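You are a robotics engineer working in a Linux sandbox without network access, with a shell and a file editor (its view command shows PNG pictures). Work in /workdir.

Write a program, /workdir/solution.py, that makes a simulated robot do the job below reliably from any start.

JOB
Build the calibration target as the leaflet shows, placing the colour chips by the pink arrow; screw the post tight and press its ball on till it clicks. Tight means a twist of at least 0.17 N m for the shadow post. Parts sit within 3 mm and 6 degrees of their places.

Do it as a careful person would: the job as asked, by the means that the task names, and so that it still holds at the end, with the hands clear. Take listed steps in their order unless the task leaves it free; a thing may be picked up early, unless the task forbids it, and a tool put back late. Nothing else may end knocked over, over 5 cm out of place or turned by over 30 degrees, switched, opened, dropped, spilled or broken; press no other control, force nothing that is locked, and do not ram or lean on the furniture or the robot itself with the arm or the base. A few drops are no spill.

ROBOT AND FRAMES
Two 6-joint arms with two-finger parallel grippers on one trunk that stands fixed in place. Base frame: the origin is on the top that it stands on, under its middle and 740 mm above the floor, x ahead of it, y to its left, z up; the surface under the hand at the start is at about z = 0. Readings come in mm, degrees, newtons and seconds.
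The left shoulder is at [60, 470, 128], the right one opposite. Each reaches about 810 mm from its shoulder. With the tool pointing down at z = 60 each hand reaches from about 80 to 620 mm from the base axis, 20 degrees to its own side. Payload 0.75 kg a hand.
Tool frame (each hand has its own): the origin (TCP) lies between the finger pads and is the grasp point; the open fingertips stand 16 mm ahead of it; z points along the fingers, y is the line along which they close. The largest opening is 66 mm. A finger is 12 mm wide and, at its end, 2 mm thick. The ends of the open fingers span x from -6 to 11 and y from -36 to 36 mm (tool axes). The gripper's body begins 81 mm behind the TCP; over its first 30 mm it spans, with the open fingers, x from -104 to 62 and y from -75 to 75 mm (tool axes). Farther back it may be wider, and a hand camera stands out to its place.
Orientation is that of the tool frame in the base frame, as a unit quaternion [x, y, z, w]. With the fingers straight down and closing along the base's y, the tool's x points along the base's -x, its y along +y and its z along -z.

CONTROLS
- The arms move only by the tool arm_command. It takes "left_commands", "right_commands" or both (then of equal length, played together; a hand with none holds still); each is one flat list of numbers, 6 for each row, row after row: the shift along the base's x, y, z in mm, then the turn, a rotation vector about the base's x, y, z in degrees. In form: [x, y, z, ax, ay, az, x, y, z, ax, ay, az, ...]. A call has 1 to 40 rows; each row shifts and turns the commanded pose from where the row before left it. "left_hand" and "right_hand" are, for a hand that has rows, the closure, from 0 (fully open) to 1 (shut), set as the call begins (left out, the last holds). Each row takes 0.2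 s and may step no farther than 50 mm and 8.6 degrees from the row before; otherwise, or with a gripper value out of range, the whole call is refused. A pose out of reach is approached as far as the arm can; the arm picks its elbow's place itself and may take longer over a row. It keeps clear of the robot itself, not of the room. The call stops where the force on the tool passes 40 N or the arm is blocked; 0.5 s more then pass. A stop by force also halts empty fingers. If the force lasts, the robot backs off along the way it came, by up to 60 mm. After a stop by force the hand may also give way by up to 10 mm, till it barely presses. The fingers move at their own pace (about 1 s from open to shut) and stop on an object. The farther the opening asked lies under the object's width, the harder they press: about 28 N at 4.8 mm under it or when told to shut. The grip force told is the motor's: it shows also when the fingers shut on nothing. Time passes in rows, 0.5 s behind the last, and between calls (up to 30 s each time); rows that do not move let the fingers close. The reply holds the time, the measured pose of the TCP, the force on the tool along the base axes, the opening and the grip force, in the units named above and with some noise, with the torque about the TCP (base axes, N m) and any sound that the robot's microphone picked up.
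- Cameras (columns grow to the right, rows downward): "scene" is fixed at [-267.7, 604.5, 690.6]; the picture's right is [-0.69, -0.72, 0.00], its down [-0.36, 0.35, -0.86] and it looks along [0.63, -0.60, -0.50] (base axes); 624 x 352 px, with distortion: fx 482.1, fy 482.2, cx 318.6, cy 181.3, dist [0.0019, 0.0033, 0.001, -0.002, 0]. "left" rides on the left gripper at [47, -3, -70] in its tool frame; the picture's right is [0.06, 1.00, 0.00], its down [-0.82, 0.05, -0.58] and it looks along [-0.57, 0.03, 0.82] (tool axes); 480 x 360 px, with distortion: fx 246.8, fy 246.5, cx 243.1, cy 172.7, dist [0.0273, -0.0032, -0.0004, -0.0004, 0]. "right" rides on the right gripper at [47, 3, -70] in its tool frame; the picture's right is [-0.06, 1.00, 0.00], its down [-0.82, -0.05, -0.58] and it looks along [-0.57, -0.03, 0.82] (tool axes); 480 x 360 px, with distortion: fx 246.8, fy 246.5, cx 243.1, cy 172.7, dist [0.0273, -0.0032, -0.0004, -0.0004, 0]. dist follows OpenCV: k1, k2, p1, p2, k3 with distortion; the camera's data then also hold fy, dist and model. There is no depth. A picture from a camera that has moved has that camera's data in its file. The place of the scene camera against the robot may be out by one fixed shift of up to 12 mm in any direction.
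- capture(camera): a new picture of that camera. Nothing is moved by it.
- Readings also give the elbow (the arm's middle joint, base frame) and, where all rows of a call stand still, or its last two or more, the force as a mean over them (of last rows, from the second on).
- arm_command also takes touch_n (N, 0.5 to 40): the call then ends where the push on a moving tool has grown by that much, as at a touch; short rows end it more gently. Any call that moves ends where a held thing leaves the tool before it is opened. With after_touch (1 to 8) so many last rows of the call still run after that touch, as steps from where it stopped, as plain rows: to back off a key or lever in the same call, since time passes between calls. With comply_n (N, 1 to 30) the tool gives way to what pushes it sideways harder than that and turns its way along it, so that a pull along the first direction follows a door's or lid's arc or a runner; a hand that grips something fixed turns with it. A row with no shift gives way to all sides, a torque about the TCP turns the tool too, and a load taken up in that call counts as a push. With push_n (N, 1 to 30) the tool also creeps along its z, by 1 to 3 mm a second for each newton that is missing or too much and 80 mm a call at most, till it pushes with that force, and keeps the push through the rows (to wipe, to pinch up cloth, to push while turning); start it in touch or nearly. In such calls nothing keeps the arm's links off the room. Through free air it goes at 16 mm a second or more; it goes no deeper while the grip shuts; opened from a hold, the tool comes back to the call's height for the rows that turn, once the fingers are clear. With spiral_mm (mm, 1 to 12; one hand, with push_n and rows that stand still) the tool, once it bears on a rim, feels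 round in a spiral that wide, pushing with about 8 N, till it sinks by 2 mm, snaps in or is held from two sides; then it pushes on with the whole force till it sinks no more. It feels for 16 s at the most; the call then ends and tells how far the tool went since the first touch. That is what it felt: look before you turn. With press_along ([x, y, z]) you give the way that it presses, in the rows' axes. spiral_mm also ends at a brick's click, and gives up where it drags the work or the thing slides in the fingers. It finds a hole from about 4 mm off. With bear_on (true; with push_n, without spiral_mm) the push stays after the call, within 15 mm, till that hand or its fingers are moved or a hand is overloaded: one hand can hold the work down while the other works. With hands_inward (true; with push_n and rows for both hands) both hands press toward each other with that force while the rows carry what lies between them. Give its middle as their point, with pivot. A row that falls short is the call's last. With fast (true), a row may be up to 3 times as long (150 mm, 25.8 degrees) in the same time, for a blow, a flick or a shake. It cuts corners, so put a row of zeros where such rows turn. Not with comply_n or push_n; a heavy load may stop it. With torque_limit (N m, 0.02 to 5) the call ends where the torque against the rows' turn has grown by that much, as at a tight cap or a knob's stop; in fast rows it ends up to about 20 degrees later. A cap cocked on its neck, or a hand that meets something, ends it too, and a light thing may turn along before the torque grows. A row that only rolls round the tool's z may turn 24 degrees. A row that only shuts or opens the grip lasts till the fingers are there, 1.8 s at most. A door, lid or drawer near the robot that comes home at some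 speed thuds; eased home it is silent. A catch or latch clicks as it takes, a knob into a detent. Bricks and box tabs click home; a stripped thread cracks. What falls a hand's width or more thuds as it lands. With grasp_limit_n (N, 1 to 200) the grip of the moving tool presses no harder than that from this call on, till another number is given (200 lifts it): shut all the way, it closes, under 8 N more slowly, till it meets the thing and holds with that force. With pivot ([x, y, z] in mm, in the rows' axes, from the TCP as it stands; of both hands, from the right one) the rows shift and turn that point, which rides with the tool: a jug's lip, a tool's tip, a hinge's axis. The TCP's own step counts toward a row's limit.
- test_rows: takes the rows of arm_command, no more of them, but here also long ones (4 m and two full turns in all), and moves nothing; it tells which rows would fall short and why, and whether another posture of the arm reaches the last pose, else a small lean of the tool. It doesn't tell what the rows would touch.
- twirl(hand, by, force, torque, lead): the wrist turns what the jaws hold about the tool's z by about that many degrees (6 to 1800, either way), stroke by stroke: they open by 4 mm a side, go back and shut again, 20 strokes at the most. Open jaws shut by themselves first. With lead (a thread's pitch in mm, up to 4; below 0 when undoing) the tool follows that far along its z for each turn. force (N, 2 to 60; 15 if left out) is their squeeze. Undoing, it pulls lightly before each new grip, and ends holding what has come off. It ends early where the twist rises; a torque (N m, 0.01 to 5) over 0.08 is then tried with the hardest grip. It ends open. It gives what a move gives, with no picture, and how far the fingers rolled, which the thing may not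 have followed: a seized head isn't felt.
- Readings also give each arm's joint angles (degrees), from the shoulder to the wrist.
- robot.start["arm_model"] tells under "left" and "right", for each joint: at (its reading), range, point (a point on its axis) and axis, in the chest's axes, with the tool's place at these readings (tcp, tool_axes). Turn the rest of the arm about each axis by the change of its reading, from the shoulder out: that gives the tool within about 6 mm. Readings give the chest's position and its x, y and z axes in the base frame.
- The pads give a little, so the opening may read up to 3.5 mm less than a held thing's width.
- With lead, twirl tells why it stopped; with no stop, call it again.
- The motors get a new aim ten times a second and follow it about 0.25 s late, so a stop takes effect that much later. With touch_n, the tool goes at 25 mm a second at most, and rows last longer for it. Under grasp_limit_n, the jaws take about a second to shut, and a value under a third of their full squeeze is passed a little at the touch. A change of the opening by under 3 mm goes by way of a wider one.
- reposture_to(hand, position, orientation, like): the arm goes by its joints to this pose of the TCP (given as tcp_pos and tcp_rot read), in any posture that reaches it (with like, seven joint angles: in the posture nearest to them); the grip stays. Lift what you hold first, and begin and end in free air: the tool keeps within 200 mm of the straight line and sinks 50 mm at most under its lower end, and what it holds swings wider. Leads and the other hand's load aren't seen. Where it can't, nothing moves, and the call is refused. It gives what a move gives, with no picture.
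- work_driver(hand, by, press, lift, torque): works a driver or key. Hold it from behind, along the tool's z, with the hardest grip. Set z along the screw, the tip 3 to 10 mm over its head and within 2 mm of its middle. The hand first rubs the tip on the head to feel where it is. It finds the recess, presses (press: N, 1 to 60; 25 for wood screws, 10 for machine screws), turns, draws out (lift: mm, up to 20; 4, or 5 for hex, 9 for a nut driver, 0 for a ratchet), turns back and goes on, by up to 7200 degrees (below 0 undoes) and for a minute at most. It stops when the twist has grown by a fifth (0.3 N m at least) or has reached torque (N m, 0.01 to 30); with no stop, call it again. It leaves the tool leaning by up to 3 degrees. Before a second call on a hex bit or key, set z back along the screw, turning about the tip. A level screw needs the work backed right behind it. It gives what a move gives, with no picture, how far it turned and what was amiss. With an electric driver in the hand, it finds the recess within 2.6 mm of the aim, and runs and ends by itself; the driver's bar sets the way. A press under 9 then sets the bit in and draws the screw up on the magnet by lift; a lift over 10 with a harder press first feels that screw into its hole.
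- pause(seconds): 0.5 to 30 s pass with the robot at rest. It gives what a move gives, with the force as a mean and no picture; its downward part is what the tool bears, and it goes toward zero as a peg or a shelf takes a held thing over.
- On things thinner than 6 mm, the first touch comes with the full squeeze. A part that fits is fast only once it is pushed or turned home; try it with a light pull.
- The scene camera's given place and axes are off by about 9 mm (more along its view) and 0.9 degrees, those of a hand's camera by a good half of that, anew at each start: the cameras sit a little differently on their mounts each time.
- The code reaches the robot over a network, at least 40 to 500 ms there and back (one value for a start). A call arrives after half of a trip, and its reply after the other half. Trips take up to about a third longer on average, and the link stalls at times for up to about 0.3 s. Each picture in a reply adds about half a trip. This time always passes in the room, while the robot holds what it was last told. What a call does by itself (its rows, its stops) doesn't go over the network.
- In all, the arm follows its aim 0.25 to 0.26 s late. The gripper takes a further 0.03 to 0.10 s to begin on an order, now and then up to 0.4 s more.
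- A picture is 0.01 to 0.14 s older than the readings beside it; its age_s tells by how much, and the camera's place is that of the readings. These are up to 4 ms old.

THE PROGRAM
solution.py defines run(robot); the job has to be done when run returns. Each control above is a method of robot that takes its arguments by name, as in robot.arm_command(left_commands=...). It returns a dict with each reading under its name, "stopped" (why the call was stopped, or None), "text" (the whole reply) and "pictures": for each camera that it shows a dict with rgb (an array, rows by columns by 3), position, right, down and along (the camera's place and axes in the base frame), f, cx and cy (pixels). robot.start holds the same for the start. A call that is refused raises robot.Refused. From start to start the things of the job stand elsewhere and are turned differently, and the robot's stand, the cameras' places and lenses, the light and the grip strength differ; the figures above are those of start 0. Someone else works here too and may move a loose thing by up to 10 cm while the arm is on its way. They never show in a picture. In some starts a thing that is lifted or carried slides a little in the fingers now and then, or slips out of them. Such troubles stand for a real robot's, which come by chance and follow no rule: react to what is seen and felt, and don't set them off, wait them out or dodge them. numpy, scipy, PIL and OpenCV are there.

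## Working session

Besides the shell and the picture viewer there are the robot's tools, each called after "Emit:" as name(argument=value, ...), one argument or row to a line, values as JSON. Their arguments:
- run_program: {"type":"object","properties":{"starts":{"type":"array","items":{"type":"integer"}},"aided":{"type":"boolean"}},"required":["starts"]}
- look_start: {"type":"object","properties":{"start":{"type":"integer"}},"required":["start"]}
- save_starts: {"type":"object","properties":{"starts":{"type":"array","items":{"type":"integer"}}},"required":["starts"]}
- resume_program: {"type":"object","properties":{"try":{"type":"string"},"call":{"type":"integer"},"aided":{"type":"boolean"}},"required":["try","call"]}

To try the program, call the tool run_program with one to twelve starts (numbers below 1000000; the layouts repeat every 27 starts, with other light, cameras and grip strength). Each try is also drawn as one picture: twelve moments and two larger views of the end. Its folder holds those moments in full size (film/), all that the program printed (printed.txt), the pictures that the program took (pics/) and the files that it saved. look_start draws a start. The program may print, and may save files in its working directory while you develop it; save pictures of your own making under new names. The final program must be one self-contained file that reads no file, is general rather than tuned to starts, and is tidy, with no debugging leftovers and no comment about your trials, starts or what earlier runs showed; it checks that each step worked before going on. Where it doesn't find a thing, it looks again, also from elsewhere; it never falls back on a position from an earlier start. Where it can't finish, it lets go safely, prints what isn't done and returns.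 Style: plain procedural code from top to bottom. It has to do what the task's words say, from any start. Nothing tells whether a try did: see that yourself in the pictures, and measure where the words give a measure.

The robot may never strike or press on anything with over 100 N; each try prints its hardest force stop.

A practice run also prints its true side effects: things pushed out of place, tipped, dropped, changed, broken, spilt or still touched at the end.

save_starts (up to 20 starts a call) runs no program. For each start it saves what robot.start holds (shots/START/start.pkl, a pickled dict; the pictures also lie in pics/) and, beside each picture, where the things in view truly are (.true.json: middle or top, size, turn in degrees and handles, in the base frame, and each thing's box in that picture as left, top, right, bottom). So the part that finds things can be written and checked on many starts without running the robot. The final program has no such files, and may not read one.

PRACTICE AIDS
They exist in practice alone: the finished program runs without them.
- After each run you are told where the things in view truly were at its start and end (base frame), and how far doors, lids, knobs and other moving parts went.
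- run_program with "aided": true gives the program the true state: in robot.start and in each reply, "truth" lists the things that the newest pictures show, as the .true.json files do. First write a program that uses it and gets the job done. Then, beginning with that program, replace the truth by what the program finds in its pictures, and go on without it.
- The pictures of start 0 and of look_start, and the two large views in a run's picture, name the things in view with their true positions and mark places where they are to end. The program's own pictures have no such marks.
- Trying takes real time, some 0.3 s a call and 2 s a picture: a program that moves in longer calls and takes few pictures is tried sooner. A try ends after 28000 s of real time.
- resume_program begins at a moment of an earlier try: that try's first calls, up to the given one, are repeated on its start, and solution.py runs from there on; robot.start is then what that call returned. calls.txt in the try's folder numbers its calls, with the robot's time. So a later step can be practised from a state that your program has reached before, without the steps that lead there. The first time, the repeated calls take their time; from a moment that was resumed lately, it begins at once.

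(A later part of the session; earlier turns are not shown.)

```bash
cd /workdir; cat src/30_plate.py src/40_parts.py
```

```text
# ---------------------------------------------------------------- the plate and the calibration
#
# The plate's frame has its origin at the foot of the stud and its x toward the pink arrow.

TABLE_AREA = (40, 560, -590, 200)
BOARD_TOP = 10.0
BOARD_HALF = (150.0, 280.0)
BOARD_PIN = (-97.0, -148.0, 0.0)
PLATE_THICKNESS = 16.0
PLATE_APOTHEM = 79.2
FRAME_HEIGHT = 5.0
STUD_HEIGHT = 24.0
POCKET_RADIUS = 60.0


def table_grid(cell, z, border=0):
    x0, x1, y0, y1 = TABLE_AREA
    return grid(np.arange(x0 - border, x1 + border, cell), np.arange(y0 - border, y1 + border, cell), [z])[:, :, 0]


def pocket(index):
    return yawed(30 + 60 * index) @ shift(POCKET_RADIUS, 0, 0)


POCKET_SIDES = [pocket(index) @ yawed(90 * side) for index in range(6) for side in range(4)]


def plate_outline(eye):
    rows = []
    for side in POCKET_SIDES:
        out, along, middle = side[:3, 0], side[:3, 1], side[:3, 3]
        for half, facing, length in ((14.6, 1, 11), (11.15, -1, 7)):
            z = 0.0 if ((eye - middle) @ out - half) * facing > 0 else FRAME_HEIGHT
            points = middle + out * half + np.outer(np.linspace(-length, length, 6), along) + [0, 0, z]
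            rows.append(edge_rows(points, along, out * facing, 1))
    for side in POCKET_SIDES[::4]:
        out, along = side[:3, 0], side[:3, 1]
        rows.append(edge_rows(out * PLATE_APOTHEM + np.outer([-38, -32, -26, -20, 20, 26, 32, 38], along), along, -out, 1))
    return np.vstack(rows)


def finger_outline(gap):
    rows = []
    for (a, b), outward in ((FINGER_BACK, [1, 1, 0]), (FINGER_FACE, [0, -1, 0])):
        for side, points in zip((1, -1), on_both_fingers(np.linspace(a, b, 18)[2:-2], gap)):
            rows.append(edge_rows(points, unit(points[1] - points[0]), np.multiply(outward, [1, side, 1]), 1))
    return np.vstack(rows)


def mount_from_fingers(w, views):
    """The camera's pose in the tool frame, from the fingers that stand still in all the views."""
    colour = np.median([view["colour"] for view in views], axis=0).astype(np.float32)
    view = dict(views[0], colour=colour, camera=w["nominal_mount"], free=np.ones(colour.shape[:2], np.uint8))
    rows = finger_outline(views[0]["gap"])
    shifts = np.mgrid[-18:19:1.5, -10:11:1.5, -18:19:1.5].reshape(3, -1).T
    brightness = np.log(colour.mean(2) + 5)
    inner, outer = (sample(brightness, project(view, shifts[:, None] + rows[::2, :3] + side * rows[::2, 6:9]))
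                    for side in (-1, 1))
    start = shift(*shifts[np.minimum(outer - inner, 0.8).sum(1).argmax()])
    about_lens = shift(*w["nominal_mount"][:3, 3])
    centred = rows - np.r_[about_lens[:3, 3], np.zeros(7)]
    place, share, _ = fit_outline([view], about_lens, lambda eye: centred, [8, 8, 8, 0.6, 0.6, 0.6],
                                  (6, 4, 3, 2, 2), start @ about_lens)
    return about_lens @ inv(place) @ w["nominal_mount"] if share > 0.5 else w["nominal_mount"]


def plate_candidates(view):
    """Likely places of the plate in one view, by the pattern of its six dark frames."""
    cell = 2.0
    points = table_grid(cell, BOARD_TOP + PLATE_THICKNESS + 3, 100)
    flat, seen = laid_on(view, np.log(view["grey"] + 8), points)
    dark = np.clip(cv2.GaussianBlur(flat, (0, 0), 4) - cv2.GaussianBlur(flat, (0, 0), 1), -0.3, 0.3) * seen
    options = []
    for angle in range(0, 60, 5):
        pattern = np.zeros((101, 101), np.float32)
        for index in range(6):
            corners = apply(yawed(angle) @ pocket(index), [[13, 13, 0], [-13, 13, 0], [-13, -13, 0], [13, -13, 0]])
            cv2.polylines(pattern, [np.round((corners[:, 1::-1] / cell + 50) * 16).astype(np.int32)], True, 1, 2, shift=4)
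        pattern = cv2.GaussianBlur(pattern, (0, 0), 1) - cv2.GaussianBlur(pattern, (0, 0), 4)
        score = cv2.filter2D(dark.astype(np.float32), -1, pattern)
        at = np.unravel_index(score.argmax(), score.shape)
        options.append((score[at], yawed(angle, [*points[at][:2], BOARD_TOP + PLATE_THICKNESS])))
    return [place for _, place in sorted(options, key=lambda option: -option[0])[:2]]


def plate_in_view(view, guess=None):
    """The plate's pose as this view sees it (up to its six-fold symmetry) and the fit's support."""
    best = (None, 0.0)
    for start in ([] if guess is None else [guess]) + [None]:
        for place in [start] if start is not None else plate_candidates(view):
            place, share, count = fit_outline([view], place, plate_outline, [15, 15, 20, 5, 5, 5], (6, 4, 3, 2, 2))
            if share > 0.6 and count > max(best[1], 90):
                best = (place, count)
        if best[0] is not None:
            break
    return best


def nearest_sixth(place, reference):
    angle = to_six(inv(place) @ reference)[5]
    return place @ yawed(60 * np.round(angle / 60))


def turn_to_arrow(views, place):
    """The plate's pose with its x toward the pink arrow, or None if no arrow shows."""
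    pinkness = np.zeros(6)
    for view in views:
        for k in range(6):
            pixels = project(view, apply(place @ yawed(60 * k), [[x, y, 1] for x in (68, 71, 74) for y in (-2, 0, 2)]))
            if is_free(view["free"], pixels).all():
                red, green, blue = np.median(sample(view["colour"], pixels), axis=0)
                pinkness[k] += (red - green) / (red + 10) > 0.25 and blue > 0.95 * green
    return place @ yawed(60 * pinkness.argmax()) if pinkness.max() > 0 else None


def aimed_at(w, point, distance, yaw, pitch=0.0, roll=0.0, off_axis=22.0):
    """The tool pose whose camera sees the point from that far, that far off the tool's z."""
    axes = hand_down(yaw, pitch, roll)
    line = axes @ [-np.sin(np.radians(off_axis)), 0, np.cos(np.radians(off_axis))]
    return pose(axes, np.asarray(point) - line * distance - axes @ w["mount"][:3, 3])


def solve_calibration(w, sightings):
    """Finds the joints' offsets and the camera's mount from sightings (joints, plate in camera)."""
    joints = np.array([q for q, _ in sightings])
    seen = np.array([plate for _, plate in sightings])
    mount = w["finger_mount"]
    first = forward(w["arm"], joints[0] + w["offsets"]) @ mount @ seen[0]
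    spread = np.r_[1, 0.6, 0.6, 3, 3, 3, 0.4, 0.3, 0.6, 0.3, 0.3, 0.5, np.full(6, 100)]

    def misses(values):
        places = inv(first @ from_six(values[12:])) @ forward(w["arm"], joints + values[:6]) @ from_six(values[6:12]) @ mount @ seen
        return np.r_[places[:, :3, 3].ravel() / 0.25, turn_vector(places[:, :3, :3]).ravel() / 0.12, values / spread]

    values = least_squares(misses, np.r_[w["offsets"], np.zeros(12)], loss="soft_l1").x
    w["offsets"], w["mount"], w["level"] = values[:6], from_six(values[6:12]) @ mount, np.eye(4)
    plate = first @ from_six(values[12:])
    if tilt_of(plate) < 2:
        heading = np.degrees(np.arctan2(plate[1, 0], plate[0, 0]))
        height = PLATE_THICKNESS + (BOARD_TOP if plate[2, 3] > PLATE_THICKNESS + BOARD_TOP / 2 else 0)
        w["level"] = yawed(heading, [plate[0, 3], plate[1, 3], height]) @ inv(plate)
    else:
        w["level"] = shift(0, 0, -apply(plate, 88 * circle(6) - PLATE_THICKNESS * UP)[:, 2].min())
    w["plate"] = w["level"] @ plate


def calibrate(w):
    """Calibrates the arm and its camera on the plate, seen from many sides; gives those views."""
    middle = w["plate"][:3, 3]
    outward = middle[:2] - w["arm"]["points"][0, :2]
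    bearing = np.degrees(np.arctan2(outward[1], outward[0]))
    sightings, views = [], []
    for yaw, pitch, roll, distance in ((-100, 0, 0, 215), (-100, -12, 15, 250), (-40, 20, 0, 215), (0, -12, 0, 250),
                                       (0, 0, -18, 220), (40, 18, 12, 230), (100, 0, 0, 215), (130, -14, 0, 230)):
        target = aimed_at(w, middle, distance, bearing + yaw, pitch, roll)
        if reach(w, target[None])[1][0] < 3 or target[0, 3] > 470:
            continue
        follow(w, sweep(w, w["joints"], reach(w, target[None])[0][0]), MAX_GAP)
        view = look(w)
        place, _ = plate_in_view(view, w["plate"])
        if place is not None:
            place = nearest_sixth(place, w["plate"])
            if len(sightings) > 2 and norm(place[:3, 3] - w["plate"][:3, 3]) > 15:
                sightings, views = [], []
            sightings.append((view["joints"], inv(view["camera"]) @ place))
            views.append(view)
            solve_calibration(w, sightings)
            middle = w["plate"][:3, 3]
    plate = turn_to_arrow([locate_view(w, view) for view in views], w["plate"]) if len(sightings) >= 4 else None
    if plate is None:
        raise Mishap("the plate and its arrow did not show clearly")
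    w["plate"] = plate
    pixels = [project(view, apply(plate, 32 * circle(12))) for view in views]
    w["white"] = np.median(np.vstack([sample(view["colour"], at[is_free(view["free"], at)])
                                      for view, at in zip(views, pixels)]), axis=0)
    return views


def survey(w):
    """Views that between them show the whole work area twice."""
    views = []
    for x, y, yaw, pitch in ((250, -400, 0, -25), (200, -280, 30, -25), (175, -50, 0, -18), (340, -200, 20, -10),
                             (300, -65, 120, -10), (440, -170, 170, -12), (440, -450, 90, -25), (300, -510, 90, -12)):
        follow(w, route(w, pose(hand_down(yaw, pitch), (x, y, 235)), 180))
        views.append(look(w))
    return views


def find_plate(w, views):
    place, _ = max((plate_in_view(view) for view in views), key=lambda found: found[1])
    if place is not None:
        w["plate"] = place
    return place is not None


def new_world(robot):
    start = robot.start
    mount = inv(read_pose(start, "right")) @ reported_camera(start["pictures"]["right"])
    w = {"robot": robot, "arm": read_arm(start, "right"), "offsets": np.zeros(6), "level": np.eye(4),
         "sag": np.zeros(6), "nominal_mount": mount, "mount": mount, "parts": {}, "placed": [], "held": None,
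         "false_spots": [], "tried": [], "heard": "", "tight": False, "upset": False}
    take_reading(w, start)
    w["aim"] = w["joints"]
    return w


# ---------------------------------------------------------------- the parts and their shapes
#
# A part's frame has its origin at the part's middle and its z up as the part is fitted.

RINGS = {"black ring": (13.9, 4.3), "grey ring": (21.4, 14.35), "white ring": (29.0, 21.8)}
CHIP_POCKETS = {"yellow chip": 4, "orange chip": 0, "red chip": 2, "purple chip": 5, "blue chip": 3, "green chip": 1}
HUES = {"red chip": 2, "orange chip": 22, "yellow chip": 47, "green chip": 124, "blue chip": 223,
        "purple chip": 272, "ball": 44}
ORDER = [*RINGS, *CHIP_POCKETS, "post", "ball"]
CHIP_SECTIONS = [(10.0, -8.5), (11.0, -6.5), (11.0, 6.5), (10.0, 8.5)]
POST_SECTIONS = [(12.0, -31.5, -17.5), (5.5, -17.5, 24.5), (3.0, 24.5, 31.5)]
BALL_RADIUS = 11.0
HALF_HEIGHT = {"ring": 6.5, "chip": 8.5, "post": 31.5, "ball": 9.0}
SEATS = {"ring": 6.5, "chip": 8.5, "post": 44.5, "ball": 78.0}


def kind_of(name):
    return name.split()[-1]


def width_of(name):
    return 2 * (RINGS[name][0] if name in RINGS else POST_SECTIONS[0][0] if name == "post" else 11.0)


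def rim_edges(radius, z, count, eye=None):
    """Points of a circle about z; given the eye, only of the half that faces it."""
    out = circle(count)
    rows = edge_rows(out * radius + UP * z, np.cross(UP, out), out, 0)
    return rows if eye is None else rows[(unit(eye - rows[:, :3]) * out).sum(1) > 0.25]


def flank_edges(radius, bottom, top, count, eye, sign=0):
    bearing, spread = np.arctan2(eye[1], eye[0]), np.arccos(min(radius / norm(eye[:2]), 1))
    rows = []
    for angle in (bearing - spread, bearing + spread):
        out = np.array([np.cos(angle), np.sin(angle), 0])
        rows.append(edge_rows(out * radius + np.outer(np.linspace(bottom, top, count + 2)[1:-1], UP), UP, out, sign))
    return np.vstack(rows)


def ring_outline(eye, outer, inner):
    near = np.copysign(HALF_HEIGHT["ring"], eye[2])
    rows = [rim_edges(outer, near, 32), rim_edges(inner, near, 12 if inner < 10 else 24), rim_edges(outer, -near, 16, eye)]
    if norm(eye[:2]) > 0.5 * abs(eye[2]):
        rows.append(flank_edges(outer, -near, near, 2, eye))
    return np.vstack(rows)


def post_outline(eye):
    (knob, foot, shoulder), (shaft, _, neck), (peg, _, top) = POST_SECTIONS
    rows = np.vstack([rim_edges(knob, shoulder, 24), rim_edges(knob, foot, 20), rim_edges(shaft, neck, 10),
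                      rim_edges(peg, neck, 8, eye), rim_edges(peg - 0.8, top, 6),
                      flank_edges(shaft, shoulder + 2, neck, 12, eye, 1), flank_edges(peg, neck + 2, top - 1, 2, eye)])
    toward = unit(eye - rows[:, None, :3]) * np.array([1.5, 4, 8, 13, 20, 30, 42, 56])[:, None]
    return rows[part_distance("post", np.eye(4), rows[:, None, :3] + toward).min(1) > -0.2]


def ball_outline(eye):
    toward = unit(eye)
    across = unit(np.cross(toward, np.eye(3)[np.abs(toward).argmin()]))
    out = circle(28) @ np.array([across, np.cross(toward, across), toward])
    lean = BALL_RADIUS / norm(eye)
    return edge_rows(BALL_RADIUS * (out * np.sqrt(1 - lean ** 2) + toward * lean), np.cross(toward, out), out, 0)


def chip_edges():
    """Points along a chip's edges, with the edge's direction and the normals of its two faces."""
    normals = [-UP] + [unit(np.array([z1 - z0, 0, half0 - half1]))
                       for (half0, z0), (half1, z1) in zip(CHIP_SECTIONS[:-1], CHIP_SECTIONS[1:])] + [UP]
    rows = [[half, y, z, 0, 1, 0, *below, *above] for (half, z), below, above in zip(CHIP_SECTIONS, normals, normals[1:])
            for y in np.linspace(-7.5, 7.5, 6)]
    rows += [[11, 11, z, 0, 0, 1, 1, 0, 0, 0, 1, 0] for z in np.linspace(-4.5, 4.5, 4)]
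    return np.vstack([np.reshape(rows, (-1, 4, 3)) @ turn([0, 0, 90 * side]).T for side in range(4)])


CHIP_EDGES = chip_edges()


def chip_outline(eye):
    facing = np.einsum("ij,ikj->ik", eye - CHIP_EDGES[:, 0], CHIP_EDGES[:, 2:]) > 0
    edges = CHIP_EDGES[facing.any(1)]
    return edge_rows(edges[:, 0], edges[:, 1], edges[:, 2] + edges[:, 3], 0)


def outline_of(name):
    if name in RINGS:
        return lambda eye: ring_outline(eye, *RINGS[name])
    return {"chip": chip_outline, "post": post_outline, "ball": ball_outline}[kind_of(name)]


def hull_of(name):
    """Points that span a part."""
    if name in RINGS:
        sections = [(RINGS[name][0], z) for z in (-6.5, 6.5)]
    elif name == "post":
        sections = [(radius, z) for radius, bottom, top in POST_SECTIONS for z in (bottom, top)]
    elif name == "ball":
        sections = [(np.sqrt(BALL_RADIUS ** 2 - z ** 2), z) for z in (-9, -5, 0, 4, 8, 10.8)]
    else:
        return np.vstack([grid((-half, half), (-half, half), [z]).reshape(-1, 3) for half, z in CHIP_SECTIONS])
    return np.vstack([circle(16) * radius + UP * z for radius, z in sections])
```

```bash
cd /workdir; cat src/50_search.py src/60_grasp.py
```

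```text
# ---------------------------------------------------------------- what stands on the table

def find_board(w, views):
    """The blue-grey board as a pose and half sizes, with its x away from the robot."""
    points = table_grid(2.0, BOARD_TOP)
    blueness = mosaic(views, [np.log((view["colour"] + 5) / w["white"]) @ [-1, 0, 1] for view in views], points)
    mask = cv2.morphologyEx(np.uint8(cv2.GaussianBlur(blueness, (0, 0), 1) > 0.055), cv2.MORPH_OPEN, np.ones((17, 17)))
    contours = cv2.findContours(mask, cv2.RETR_EXTERNAL, cv2.CHAIN_APPROX_SIMPLE)[0]
    if not contours:
        raise Mishap("the kit's board was not found")
    cells = max(contours, key=cv2.contourArea)[:, 0]
    middle, _, angle = cv2.minAreaRect(np.float32(points[cells[:, 1], cells[:, 0], :2]))
    rough = yawed((angle + 45) % 90 - 45, [*middle, BOARD_TOP])
    rows = []
    for side, (out, length) in enumerate([BOARD_HALF, BOARD_HALF[::-1]] * 2):
        axes = turn([0, 0, 90 * side])
        rows.append(edge_rows(grid([out], np.linspace(-length, length, 22)[1:-1], [0]).reshape(-1, 3) @ axes.T,
                              axes[:, 1], axes[:, 0], 0))
    w["board"] = fit_outline(views, rough, lambda eye: np.vstack(rows), [10, 10, 0.1, 0.01, 0.01, 2], (9, 6, 4, 3))[0]


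def box_distance(local, half):
    beyond = np.abs(local) - half
    return norm(np.maximum(beyond, 0), axis=-1) + np.minimum(beyond.max(-1), 0)


def cylinder_distance(local, radius, bottom, top):
    flat = np.stack([norm(local[..., :2], axis=-1), local[..., 2] - (bottom + top) / 2], -1)
    return box_distance(flat, [radius, (top - bottom) / 2])


def beyond_plate(local):
    return (local @ (circle(6) @ turn([0, 0, 30])).T).max(-1) - PLATE_APOTHEM


def surface(w, points):
    """The height at which a part would lie at some points: on the table, the board, the plate or the post."""
    on_board = box_distance(apply(inv(w["board"]), points)[..., :2], BOARD_HALF) < 0
    local = apply(inv(w["plate"]), points)
    height = FRAME_HEIGHT * np.any([box_distance(apply(inv(pocket(index)), local)[..., :2], 15) < 0 for index in range(6)], 0)
    for name in w["placed"]:
        if name in RINGS or name == "post":
            radius, top = (BALL_RADIUS, SEATS["ball"] - HALF_HEIGHT["ball"]) if name == "post" else (RINGS[name][0], 13)
            height = np.maximum(height, top * (norm(local[..., :2], axis=-1) < radius))
    return np.where(beyond_plate(local) < 0, points[..., 2] - local[..., 2] + height, on_board * BOARD_TOP)


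def room_distance(w, points):
    """Distance to the leaflet behind the board, the basket beside it and the robot's own stands."""
    local = apply(inv(w["board"]), points) - [0, 0, -BOARD_TOP]
    leaflet = (BOARD_HALF[0] + 18 - local[..., 0]) * 0.89 + local[..., 2] * 0.45
    basket = box_distance(local - [135, BOARD_HALF[1] + 240, 0], [150, 220, 76])
    laundry = box_distance(local - [135, BOARD_HALF[1] + 240, 0], [90, 165, 135])
    from_shoulder = points - w["arm"]["points"][0] * [1, 1, 0]
    return np.min([leaflet, basket, laundry, cylinder_distance(from_shoulder, 95, -20, 15),
                   cylinder_distance(from_shoulder, 85, 0, 220), cylinder_distance(points, 50, 0, 600)], axis=0)


def part_distance(name, place, points):
    local = apply(inv(place), points)
    if name == "ball":
        return norm(local, axis=-1) - BALL_RADIUS
    if name == "post":
        return np.min([cylinder_distance(local, *section) for section in POST_SECTIONS], axis=0)
    return cylinder_distance(local, RINGS[name][0], -6.5, 6.5) if name in RINGS else box_distance(local, [11, 11, 8.5])


def ground_distance(w, points):
    """Distance from points to the table, the board or the plate."""
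    local = apply(inv(w["plate"]), points)
    beyond = beyond_plate(local)
    frames = np.maximum(np.maximum(beyond + 3, 44 - norm(local[..., :2], axis=-1)), local[..., 2] - FRAME_HEIGHT)
    on_board = apply(inv(w["board"]), points)
    return np.min([points[..., 2], box_distance(on_board + 20 * UP, [*BOARD_HALF, 20]),
                   cylinder_distance(on_board - BOARD_PIN, 3.5, 0, 6), np.maximum(beyond, local[..., 2]), frames,
                   cylinder_distance(local, 4, 0, STUD_HEIGHT)], axis=0)


def clearance(w, points):
    """Distance from points to the nearest thing that is not in the hand."""
    return np.min([ground_distance(w, points), room_distance(w, points) - 3]
                  + [part_distance(name, place, points) - 1 for name, place in w["parts"].items()], axis=0)


# ---------------------------------------------------------------- finding the parts

GLIMPSED = 0.35
SEEN = 0.4


def colour_mask(w, view, name):
    hue, saturation, value = cv2.split(cv2.cvtColor(np.float32(view["colour"] / w["white"]), cv2.COLOR_RGB2HSV))
    width = 9 if HUES[name] < 60 else 20
    return (np.abs((hue - HUES[name] + 180) % 360 - 180) < width) & (saturation > (0.45 if width < 10 else 0.3)) & (value > 0.08)


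def orientations(name, tilts):
    """A spread of the ways a part can be turned, with its axis at each of the tilts."""
    if name == "ball":
        return [np.eye(3)]
    spins = range(0, 90, 15) if kind_of(name) == "chip" else [0]
    return [turn(tilt * about) @ turn([0, 0, spin]) for tilt in tilts
            for about in circle(int(min(tilt / 2.4, 20)) or 1) for spin in spins]


def resting_height(name, axes):
    return -(hull_of(name) @ axes[2]).min()


def peaks(score, points, count, apart=22):
    found = []
    for _ in range(count):
        best = np.unravel_index(score.argmax(), score.shape)
        found.append((score[best], points[best]))
        score = np.where(norm(points - points[best], axis=-1) < apart, -1, score)
    return found


def likely_spots(w, views, name, near=None, within=1e9):
    """The places where a part most likely is, by its colour or else by its outline."""
    points = table_grid(2.0 if name in HUES else 3.0, BOARD_TOP)
    points[..., 2] = surface(w, points) + 8
    allowed = room_distance(w, points) > 3
    if near is not None:
        allowed &= norm(points[..., :2] - near[:2], axis=-1) < within
    for other, place in w["parts"].items():
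        if other != name and name not in HUES and not (other in RINGS and other in w["placed"]):
            allowed &= norm(points[..., :2] - place[:2, 3], axis=-1) > width_of(other) / 2
    for spot in w["false_spots"]:
        allowed &= norm(points[..., :2] - spot[:2], axis=-1) > 12
    if name in HUES:
        share = mosaic(views, [colour_mask(w, view, name) for view in views], points)
        score = cv2.GaussianBlur(share, (0, 0), 3.5) - cv2.GaussianBlur(share, (0, 0), 14)
        return [spot for value, spot in peaks(score * allowed, points, 3) if value > 0.12]
    score = np.zeros(allowed.shape)
    for i, j in np.mgrid[:len(points):16, :points.shape[1]:16].reshape(2, -1).T:
        tile = np.s_[i:i + 16, j:j + 16]
        spots = points[tile].reshape(-1, 3)
        shown = best_views(views, spots.mean(0), 2) if allowed[tile].any() else []
        uneven = np.ptp(surface(w, spots.mean(0) + 45 * circle(8))) > 5
        tilts = [0] + ([30] if uneven and name in RINGS else []) + ([83] if name == "post" and near is not None else [])
        for axes in orientations(name, tilts) if shown else []:
            raised_spots = spots + UP * (resting_height(name, axes) - 8)
            if name in RINGS and axes[2, 2] < 0.99:
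                raised_spots[:, 2] = spots[:, 2].min() + 6
            match = match_outline(shown, outline_of(name), axes, raised_spots) - 0.03 * (axes[2, 2] < 0.99)
            score[tile] = np.maximum(score[tile], match.reshape(score[tile].shape))
    return [spot for value, spot in peaks(score * allowed, points, 5, 16) if value > 0.15]


def pose_at(w, views, name, spot, known=None):
    """The pose that fits a part best near a spot or a known pose, and how well it fits.

    A ring seen edge-on would fit any straight edge, so such poses don't count.
    """
    views = best_views(views, spot)
    if not views:
        return None, 0.0
    outline, starts = outline_of(name), []
    steps = np.arange(-7.5, 8, 2.5)
    floors = np.unique(np.round(surface(w, spot + np.vstack([12 * circle(6), [0, 0, 0]])) / 5) * 5)
    tilts = {"ring": (0, 14, 27, 40), "chip": (0, 17, 33, 57, 73, 90), "post": (0, 20, 70, 83), "ball": (0,)}[kind_of(name)]
    for axes in orientations(name, tilts):
        heights = floors + resting_height(name, axes)
        if name == "ball":
            heights = np.r_[heights, heights + 2]
        points = grid(spot[0] + steps, spot[1] + steps, heights).reshape(-1, 3)
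        match = match_outline(views, outline, axes, points)
        starts.append((match.max(), pose(axes, points[match.argmax()])))
    starts.sort(key=lambda start: -start[0])
    lying = {"chip": 90, "post": 83}.get(kind_of(name), 0)
    resting = [next(place for _, place in starts if abs(tilt_of(place) - tilt) < 1) for tilt in sorted({0, lying})]
    best = (None, 0.0)
    for index, start in enumerate(resting + [place for _, place in starts[:3]] + [known] * (known is not None)):
        loose = index >= len(resting)
        spread = [4, 4, 2, 10, 10, 10] if loose else [4, 4, 1.5, 0.3, 0.3, 10]
        place, share, count = fit_outline(views, start, outline, spread, (4, 3, 2, 2))
        share = share * count / (count + 4) - 0.06 * loose
        face_on = max(abs(unit(view["camera"][:3, 3] - place[:3, 3]) @ place[:3, 2]) for view in views)
        if share > best[1] and (name not in RINGS or face_on > 0.3):
            best = (place, share)
    return best


def is_gold(w, views, place):
    """Tells the gold ball from the yellow chip by its deeper colour."""
    values = []
    for view in best_views(views, place[:3, 3]):
        colour = sample(view["colour"], project(view, place[:3, 3] + grid(*[(-5, 0, 5)] * 3).reshape(-1, 3))) / w["white"]
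        values += list(1 - colour.min(1) / (colour.max(1) + 1e-6))
    return np.median(values) > 0.74


def turned_to_hole(views, place, known):
    """The ball's pose by its dark hole.

    Where no view shows the hole, the ball lies as it was known to, or else with the hole underneath.
    """
    axes = turn(np.vstack([tilt * circle(int(72 * np.sin(np.radians(tilt))) or 1) for tilt in range(40, 181, 5)]))
    points = place[:3, 3] + (np.vstack([1.3 * circle(4), 5 * circle(8)]) - 9.5 * UP) @ axes.transpose(0, 2, 1)
    total, weight = 0.0, 0.1
    for view in views:
        pixels = project(view, points)
        light = np.log(sample(view["colour"][..., 0], pixels) + 10)
        facing = -axes[:, :, 2] @ unit(view["camera"][:3, 3] - place[:3, 3])
        trust = np.maximum(facing - 0.25, 0) * is_free(view["free"], pixels).all(1)
        total, weight = total + trust * (np.sort(light[:, 4:])[:, :4].mean(1) - light[:, :4].mean(1)), weight + trust
    darkness = total / weight
    note("hole", darkness=darkness.max(), tilt=tilt_of(axes[darkness.argmax()]), hole=-axes[darkness.argmax()][:, 2], known=-known[:3, 2])
    if darkness.max() > 0.2:
        return pose(axes[darkness.argmax()], place[:3, 3])
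    cradled = 45 < tilt_of(known) < 120 and norm(place[:3, 3] - known[:3, 3]) < 5
    return pose(known[:3, :3] if cradled else None, place[:3, 3])


def find_part(w, views, name, near=None, within=1e9):
    """A part's pose as these views show it, or None, and how well it fits."""
    best = (None, 0.0)
    for spot in likely_spots(w, views, name, near, within):
        place, share = pose_at(w, views, name, spot)
        if place is not None and name in ("ball", "yellow chip") and is_gold(w, views, place) != (name == "ball"):
            share -= 0.15
        if share > best[1]:
            best = (place, share)
    return best


def take_stock(w, views):
    """Finds every part that is still loose, the ones that are easiest to tell first."""
    for name in sorted(set(ORDER) - set(w["placed"]), key=lambda name: (name not in HUES, name == "black ring", -width_of(name))):
        w["parts"].pop(name, None)
        place, share = find_part(w, views, name)
        if share > GLIMPSED:
            w["parts"][name] = place


# ---------------------------------------------------------------- choosing where the hand goes

FINGERTIP = 16.0
APPROACH = 45.0
TIGHTEST = -2.0
GRIP_REACH = {"ring": 3.5, "chip": 1.2, "post": 3.0, "ball": 5.0}
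FITTING_PITCH = {"ring": 16, "chip": 16, "post": 5, "ball": 9}
RIGHTING_TILT = {"ring": 24, "chip": 32, "post": 16, "ball": 24}
FLIP = pose(turn([180, 0, 0]))


def hand_points(gap):
    """Points that span the hand in the tool frame: fingers, body, bracket, camera and wrist."""
    blade = [((min(-6, -1.1 - 0.36 * back), 9 + 0.2 * back, 4), (0, 2.5 + 0.43 * back, 2 + (back > 10)),
              (FINGERTIP - back, 0, 1)) for back in (0, 4, 9, 15, 22, 30, 39, 48, 58, 69)]
    root = [((-22, 25, 4), (5, 40, 4), (-65, -50, 2))]
    body = [((-35, 35, 4), (-78, 78, 11), (-110, -81, 2)), ((-104, 62, 11), (-30, 30, 5), (-110, -81, 2)),
            ((-130, 60, 6), (-35, 35, 3), (-150, -125, 2)), ((30, 68, 3), (-24, 24, 4), (-85, -58, 2)),
            ((-45, 45, 3), (-45, 45, 3), (-260, -180, 3))]
    finger, rest = (np.vstack([grid(*[np.linspace(*span) for span in block]).reshape(-1, 3) for block in blocks])
                    for blocks in (blade + root, body))
    return np.vstack(on_both_fingers(finger, gap) + [rest])


def carried(tools, points):
    return points @ tools[:, :3, :3].transpose(0, 2, 1) + tools[:, None, :3, 3]


def backed_off(tool, distance):
    return tool @ shift(0, 0, -distance)


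def opening(name, spare):
    return min(width_of(name) + spare, MAX_GAP)


def rate_poses(w, tools, gap, ways=(), least=1.0):
    """A cost for each tool pose with its ways out; infinite where it is out of reach or too tight."""
    tools, cost, points = np.array(tools), np.zeros(len(tools)), hand_points(gap)
    margin = np.clip((FINGERTIP - points[:, 2]) / 8, 0, 6)
    for way in (np.zeros(3), *ways):
        usable = np.isfinite(cost)
        if not usable.any():
            break
        moved = tools.copy()
        moved[:, :3, 3] += way
        joints, room = reach(w, moved[usable])
        spare = clearance(w, carried(moved[usable], points)) - margin
        rating = np.maximum(15 - room, 0) / 15 + np.abs(joints[:, 5]) / 500 + (np.maximum(7 - spare, 0) ** 2).sum(1) / 400
        cost[usable] += np.where((room > 2) & (spare.min(1) > least), rating, np.inf)
    return cost


def rate_grasps(w, tools, gap, least=1.0):
    back = -np.array(tools)[:, :3, 2]
    return rate_poses(w, tools, gap, [back * 20, back * APPROACH, UP * 30], least)


def grip_pose(name, pitch):
    """The tool's pose in a part's frame, closing along its y."""
    axes = hand_down(0, pitch)
    middle = UP * np.mean(POST_SECTIONS[0][1:]) if name == "post" else np.zeros(3)
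    depth = GRIP_REACH[kind_of(name)] + (2.5 if kind_of(name) == "chip" and abs(pitch) > FITTING_PITCH["chip"] else 0.0)
    return pose(axes, middle - axes[:, 2] * (FINGERTIP - depth))


def spins_of(name):
    return [yawed(angle) for angle in range(0, 360, 90 if kind_of(name) == "chip" else 15)]


def symmetries_of(name):
    return spins_of(name) + [FLIP @ spin for spin in spins_of(name) if kind_of(name) in ("chip", "ring")]


def turned_like(name, place, model):
    """The same pose, written with the axes that are nearest to a model's."""
    if name == "ball":
        return pose(model[:3, :3], place[:3, 3])
    place = max((place @ symmetry for symmetry in symmetries_of(name)), key=lambda option: np.trace(inv(model)[:3, :3] @ option[:3, :3]))
    return place if kind_of(name) == "chip" else place @ yawed(to_six(inv(place) @ model)[5])


def grounded(w, name):
    """The world with a part set on the ground, which is known less well than the part's own height."""
    sunk = -ground_distance(w, apply(w["parts"][name], hull_of(name))).min()
    return dict(w, parts={**w["parts"], name: shift(0, 0, np.clip(sunk, -1, 3)) @ w["parts"][name]})


def choose_grasp(w, name, failed):
    """Gives the best grasp as (the part's turn, pitch, gap), or None; one that allows fitting at once comes first.

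    The turn is one of the part's symmetries, or for a chip also a skew that the closing fingers take out.
    Tool poses like those that have failed are shunned.
    """
    w, best = grounded(w, name), (np.inf, None)
    place = w["parts"][name]
    styles = [(size / 10 + 4 * (size > FITTING_PITCH[kind_of(name)]) + skew ** 2 / 100 + narrowness, size, skew, spare, least)
              for size in np.arange(0, 181, 7.5) for skew in ((0, 10, 19, 28) if kind_of(name) == "chip" else (0,))
              for spare, least, narrowness in ((16, 1, 0), (8, 1, 3), (8, TIGHTEST, 15))]
    for penalty, size, skew, spare, least in sorted(styles):
        if penalty >= best[0]:
            break
        options = [(pose(turn(place[2, :3] * angle)) @ symmetry, pitch) for angle in {skew, -skew}
                   for symmetry in symmetries_of(name) for pitch in {size, -size}]
        tools = np.array([place @ turned @ grip_pose(name, pitch) for turned, pitch in options])
        usable = np.flatnonzero((tools[:, 2, 2] < -0.64) & (np.abs(tools[:, 2, 1]) < 0.45))
        if len(usable):
            cost = rate_grasps(w, tools[usable], opening(name, spare), least) + penalty + 4 * np.abs(tools[usable, 2, 1])
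            for tool in failed:
                cost += 3 * (np.abs(tools[usable] - tool) < pose(np.full((3, 3), 0.2), (15, 15, 15)))[:, :3].all((1, 2))
            if cost.min() < best[0]:
                best = (cost.min(), (*options[usable[cost.argmin()]], opening(name, spare)))
    return best[1]


def free_spots(w):
    """Open places on the board, within easy reach."""
    points = apply(w["board"], grid(np.arange(-105, 106, 15), np.arange(-235, 236, 15), [0]))
    room = [beyond_plate(apply(inv(w["plate"]), points)), room_distance(w, points + 60 * UP) - 40]
    room.append(norm(points - apply(w["board"], BOARD_PIN), axis=-1) + 10)
    room += [norm(points[..., :2] - place[:2, 3], axis=-1) - width_of(name) / 2 for name, place in w["parts"].items()]
    radius = norm(points[..., :2] - w["arm"]["points"][0, :2], axis=-1)
    distance = norm(points[..., :2] - true_tool(w)[:2, 3], axis=-1)
    score = 200 + np.minimum(np.min(room, axis=0), 80) - 0.2 * np.maximum(np.abs(radius - 370) - 60, 0) - 0.04 * distance
    return [spot for _, spot in peaks(score, points, 3, 60)]


def cradles(w):
    """Places on the table where the board's edge keeps a ball from rolling, with their x toward that edge."""
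    return [w["board"] @ yawed(90 * side) @ shift(-half - BALL_RADIUS - 2, along, -BOARD_TOP)
            for side, (half, length) in enumerate([BOARD_HALF, BOARD_HALF[::-1]] * 2)
            for along in np.arange(30 - length, length - 25, 25)]


def choose_rest(w):
    """Where and how to lay the held part down so that it ends as nearly upright as can be."""
    name = w["held"]
    way_round = yawed(180 * (inv(w["grip"])[0, 2] < 0))
    righting = RIGHTING_TILT[kind_of(name)]
    tilts = [*range(0, righting + 1, 8), *{"post": [83], "ball": range(56, 130, 8)}.get(name, [90])]
    open_spots, best = [yawed(yaw, spot) for spot in free_spots(w) for yaw in range(0, 360, 30)], (np.inf, None)
    for tilt in tilts:
        penalty = tilt / 12 + 8 * (tilt > righting)
        if penalty >= best[0]:
            break
        rolls = name == "ball" and tilt > righting
        axes = turn([0, tilt, 0])
        rests = np.array(cradles(w) if rolls else open_spots) @ pose(axes, UP * resting_height(name, axes)) @ way_round
        cost = penalty + rate_grasps(w, rests @ inv(w["grip"]), opening(name, 12), -1)
        if rolls:
            cost += np.minimum(*[rate_grasps(w, rests @ grip_pose(name, side * (tilt - 30)), opening(name, 12), -1) for side in (1, -1)])
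        else:
            cost += np.repeat([0, 0.5, 1], 12)
        if cost.min() < best[0]:
            best = (cost.min(), rests[cost.argmin()])
    if best[1] is None:
        raise Mishap(f"there is no place to lay the {name} down")
    return best[1]


def travel(w, target, gap=None):
    """Goes to a true pose along the lowest route that is clear; a load is carried slowly."""
    name = w["held"]
    points = hand_points(w["gap"] if gap is None else max(gap, w["gap"]))
    if name:
        points = np.vstack([points, apply(w["grip"], hull_of(name))])
    needed = min(12 if name else 25, clearance(w, carried(np.array([true_tool(w), target]), points)).min() - 3)
    options = []
    for height in range(85 if name else 125, 246, 20):
        path = route(w, target, height, 42 if name is None else 14 if name == "ball" else 26)
        options.append((min(clearance(w, carried(true_tool(w, path), points)).min(), needed), path))
        if options[-1][0] >= needed:
            break
    room, path = max(options, key=lambda option: option[0])
    if room < min(needed, 2):
        raise Mishap("the hand's way is not clear")
    follow(w, path, gap)
    if norm(true_tool(w)[:3, 3] - target[:3, 3]) > 30:
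        raise Mishap("the hand did not get to where it was sent")
```

```bash
cd /workdir; cat src/70_handle.py src/85_run.py
```

```text
# ---------------------------------------------------------------- picking up and laying down

def look_at(w, point, distance, unlike=None):
    """A view of a point from a free pose, if possible along another line than a given one."""
    heading = np.degrees(np.arctan2(-true_tool(w)[0, 1], true_tool(w)[1, 1]))
    angles = grid(np.arange(-180, 180, 30), (-18, 0, 15, 30, 42)).reshape(-1, 2)
    tools = np.array([aimed_at(w, point, distance, heading + yaw, pitch) for yaw, pitch in angles])
    lines = unit(point - (tools @ w["mount"])[:, :3, 3])
    cost = rate_poses(w, tools, MAX_GAP, least=12) + np.abs(angles[:, 0]) / 150 + np.abs(lines[:, 2] + 0.85) * 6
    for line in [] if unlike is None else unlike:
        cost += np.maximum(55 - np.degrees(np.arccos(np.clip(lines @ line, -1, 1))), 0) / 12
    if not np.isfinite(cost.min()):
        raise Mishap("there is no place to look from")
    travel(w, tools[cost.argmin()], None if w["held"] else MAX_GAP)
    return dict(look(w), line=lines[cost.argmin()])


def look_around(w, point, distance, count, earlier=()):
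    """Adds views of a point to some earlier ones, each along a line of its own."""
    views = list(earlier)
    for _ in range(count):
        views.append(look_at(w, point, distance, [view["line"] for view in views]))
    return views


def locate(w, name):
    """Makes sure where a part lies, searching ever wider for it; gives the close views of it."""
    for _ in range(6):
        if name not in w["parts"]:
            take_stock(w, survey(w))
        if name not in w["parts"]:
            w["false_spots"] = []
            continue
        known = w["parts"][name]
        views = look_around(w, known[:3, 3], 175 + 35 * (name == "post"), {"ball": 3, "post": 2}.get(name, 1))
        place, share = pose_at(w, views, name, known[:3, 3], known)
        if place is not None and norm(place[:3, 3] - known[:3, 3]) > 4:
            place, share = pose_at(w, views, name, place[:3, 3], place)
        note("locate", name=name, share=share, place=place, known=known)
        if share > SEEN:
            w["parts"][name] = turned_to_hole(views, place, known) if name == "ball" else place
            return views
        del w["parts"][name]
        views = look_around(w, known[:3, 3] * [1, 1, 0], 290, 2, views)
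        place, share = find_part(w, views, name, known[:3, 3], 150)
        note("look_for", name=name, share=share, place=place, known=known)
        if share > SEEN and norm(place[:3, 3] - known[:3, 3]) > 2:
            w["parts"][name] = place
        else:
            w["false_spots"].append(known[:3, 3])
    raise Mishap(f"the {name} was not found")


def check_hold(w):
    """Notices a part that has left the fingers, and guesses that it lies below them."""
    name = w["held"]
    if name and (w["gap"] < width_of(name) - 7 or "left the tool" in str(w["reply"]["stopped"])):
        place = true_tool(w) @ w["grip"]
        if clearance(w, apply(place, hull_of(name))).min() > 3:
            place = shift(*place[:2, 3], surface(w, place[:3, 3]) + HALF_HEIGHT[kind_of(name)])
        w["held"], w["parts"][name] = None, place
        raise Mishap(f"the {name} slipped out of the fingers")


def drag_clear(w, name):
    """Draws a part toward open ground, with the shut fingers on top of it."""
    place = w["parts"][name]
    hull = apply(place, hull_of(name))
    others = dict(w, parts={other: at for other, at in w["parts"].items() if other != name})
    way = max(30 * circle(12), key=lambda way: clearance(others, hull + np.linspace(0, way, 5)[:, None]).mean())
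    top = [*place[:2, 3], hull[:, 2].max() - 2.5]
    tools = [backed_off(pose(hand_down(yaw, pitch), top), FINGERTIP) for yaw in range(0, 360, 30) for pitch in range(-30, 31, 15)]
    cost = rate_poses(others, tools, 0, [way, 30 * UP])
    if not np.isfinite(cost.min()):
        raise Mishap(f"the hand cannot get at the {name}")
    tool = tools[cost.argmin()]
    travel(w, shift(0, 0, 30) @ tool, 0)
    arrive(w, shift(0, 0, 8) @ tool, -UP, [0, 0, FINGERTIP], 2)
    for step in (UP * (tool - true_tool(w))[2, 3], way, 30 * UP):
        glide(w, shift(*step) @ true_tool(w), 4, trust=0)
        note("drag", step=step, at=true_tool(w)[:3, 3] - tool[:3, 3], force=w["reply"]["right_force"])
    w["parts"][name] = shift(*way) @ place


def pick_up(w, name, views):
    failed = w["tried"]
    for attempt in range(3):
        planned = w["parts"][name]
        grasp = choose_grasp(w, name, failed)
        if grasp is None:
            drag_clear(w, name)
            raise Mishap(f"the {name} lay too hemmed in to be grasped")
        symmetry, pitch, gap = grasp
        hold = symmetry @ grip_pose(name, pitch)
        w["tried"] = failed + [planned @ hold]
        travel(w, backed_off(planned @ hold, APPROACH), gap)
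        views.append(look(w))
        place, share = pose_at(w, views, name, planned[:3, 3], planned)
        here = share > 0 and fit_outline(views[-1:], place, outline_of(name), [0.5] * 6, (2,))[1]
        note("pregrasp", name=name, share=share, here=here, place=place, planned=planned, pitch=pitch, gap=gap)
        if share < SEEN or here < SEEN:
            raise Mishap(f"the {name} has been moved")
        w["parts"][name] = place = turned_like(name, place, planned)
        change = difference(place, planned)
        if norm(change[:3]) < 2 + 1.5 * attempt and norm(change[3:]) < 6 + 3 * attempt:
            break
    else:
        raise Mishap(f"the {name} does not show clearly")
    tool = place @ hold
    arrive(w, backed_off(tool, 15), tool[:3, 2], [0, 0, 12], 0.9)
    glide(w, true_tool(w) @ shift(0, 0, (inv(true_tool(w)) @ tool)[2, 3]), 4, trust=0)
    miss = (inv(tool) @ true_tool(w))[:3, 3]
    note("descended", name=name, miss=miss)
    if miss[2] < -3.5 or norm(miss[:2]) > 3.5:
        glide(w, backed_off(tool, APPROACH), trust=0)
        raise Mishap(f"the fingers met something on their way to the {name}")
    set_gap(w, 0)
    note("closed", name=name, gap=w["gap"])
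    if not -4.5 < w["gap"] - width_of(name) < 1.5:
        let_go(w, gap)
        raise Mishap(f"the fingers did not close on the {name}")
    w.update(held=name, grip=inv(true_tool(w)) @ w["parts"].pop(name) @ symmetry, false_spots=[], tried=[], heard="")
    w["grip"][1, 3] = 0
    glide(w, shift(0, 0, 30) @ true_tool(w), 10)


def measure_grip(w, view):
    """Sees how the held part sits between the fingers, as it may have slid there."""
    name, views = w["held"], [dict(view, camera=w["mount"])]
    outline = outline_of(name)
    starts = []
    for pitch in [0] if name == "ball" else range(-40, 41, 10):
        axes = turn([0, pitch, 0]) @ w["grip"][:3, :3]
        pivot = [0, 0, FINGERTIP - 4]
        points = pivot + turn([0, pitch, 0]) @ (w["grip"][:3, 3] - pivot) + grid(np.arange(-8, 8.1), [0], np.arange(-3, 9.1, 1.5)).reshape(-1, 3)
        match = match_outline(views, outline, axes, points)
        starts.append((match.max(), pose(axes, points[match.argmax()])))
    grip, share, _ = fit_outline(views, w["grip"], outline, [1.5, 1, 0.7, 1.5, 2, 1.5], (5, 3, 2, 2))
    slid, better, _ = fit_outline(views, max(starts, key=lambda start: start[0])[1], outline, [2, 1, 2, 2, 6, 2], (4, 3, 2, 2))
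    note("grip", name=name, before=w["grip"], grip=grip, share=share, slid=slid, better=better, joints=view["joints"], gap=view["gap"])
    w["grip"] = slid if better > share + 0.05 else grip
    return max(share, better) > SEEN


def let_go(w, gap):
    set_gap(w, gap)
    w["held"] = None
    glide(w, backed_off(true_tool(w), APPROACH), 10)


def lay_down(w):
    """Sets the held part on the board, from where it can be taken again with a better grip."""
    name = w["held"]
    measure_grip(w, look(w))
    rest = choose_rest(w)
    travel(w, shift(0, 0, 25) @ rest @ inv(w["grip"]))
    measure_grip(w, look(w))
    arrive(w, shift(0, 0, 4) @ rest @ inv(w["grip"]), -UP, [0, 0, 12], 3)
    glide(w, shift(0, 0, rest[2, 3] - (true_tool(w) @ w["grip"])[2, 3] - 0.7) @ true_tool(w), 1.5, trust=0)
    if name == "ball" and tilt_of(rest) > 45:
        glide(w, shift(*(4 * unit(rest[:3, 2] * [1, 1, 0]))) @ true_tool(w), 1, trust=0)
    w["parts"][name] = true_tool(w) @ w["grip"]
    note("rest", name=name, rest=rest, at=w["parts"][name])
    let_go(w, opening(name, 12))


# ---------------------------------------------------------------- the job

def prepare(w):
    """Looks the table over, calibrates the hand's camera and finds the board and the parts."""
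    park_left_arm(w)
    set_aim(w)
    views = survey(w)
    w["finger_mount"] = w["mount"] = mount_from_fingers(w, views)
    if not find_plate(w, [locate_view(w, view) for view in views]):
        raise Mishap("the plate was not found")
    views = [locate_view(w, view) for view in views + calibrate(w)]
    find_board(w, views)
    take_stock(w, views)
    note("stock", parts=w["parts"], plate=w["plate"], board=w["board"])
    return True


def fit_part(w, name):
    """One attempt at a step of the leaflet; says whether the step is done."""
    if name not in w["placed"]:
        bring(w, name)
        if name not in w["placed"]:
            return False
    if name == "post" and not w["tight"]:
        confirm(w, name, THREAD_START)
        tighten_post(w)
    confirm(w, name)
    return True


def inspect(w):
    """Looks the finished target over, and takes any part that has left its place off the list."""
    views = look_around(w, target_of(w, "post")[:3, 3], 220, 3)
    measure_plate(w, views[-1])
    for name in [*CHIP_POCKETS, "white ring", "ball"]:
        if name in w["placed"] and not any(shows_in_place(w, name, view) for view in views):
            confirm(w, name)
    return True


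def persist(w, step, *arguments, attempts=12):
    """Tries a step until it is done, backing away after each mishap; says whether it is done."""
    for _ in range(attempts):
        try:
            if w["upset"]:
                w["upset"] = False
                back_away(w)
            if step(w, *arguments):
                return True
        except (Mishap, w["robot"].Refused) as mishap:
            print(f"Mishap: {mishap}")
            note("mishap", text=str(mishap))
            w["upset"] = True
    return False


def put_down_anywhere(w):
    """Lowers the held part straight onto what is below it and lets go."""
    hull = apply(true_tool(w) @ w["grip"], hull_of(w["held"]))
    glide(w, shift(0, 0, (surface(w, hull) - hull[:, 2]).max()) @ true_tool(w), 5, trust=0, touch_n=15)
    let_go(w, opening(w["held"], 12))


def run(robot):
    w = new_world(robot)
    done = persist(w, prepare, attempts=3)
    for _ in range(2):
        for name in ORDER:
            if done and name not in w["placed"]:
                done = persist(w, fit_part, name)
                note("checkpoint", name=name, w=w)
        if done:
            persist(w, inspect, attempts=3)
        if len(w["placed"]) == len(ORDER):
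            break
    for way in (lay_down, put_down_anywhere):
        if w["held"]:
            persist(w, way, attempts=1)
    persist(w, back_away, 200, attempts=1)
    undone = [f"the {name} is not fitted" for name in ORDER if name not in w["placed"]]
    undone += [] if w["tight"] else ["the post is not tight"]
    print("Not done: " + ", ".join(undone) if undone else "The calibration target is built.")
```

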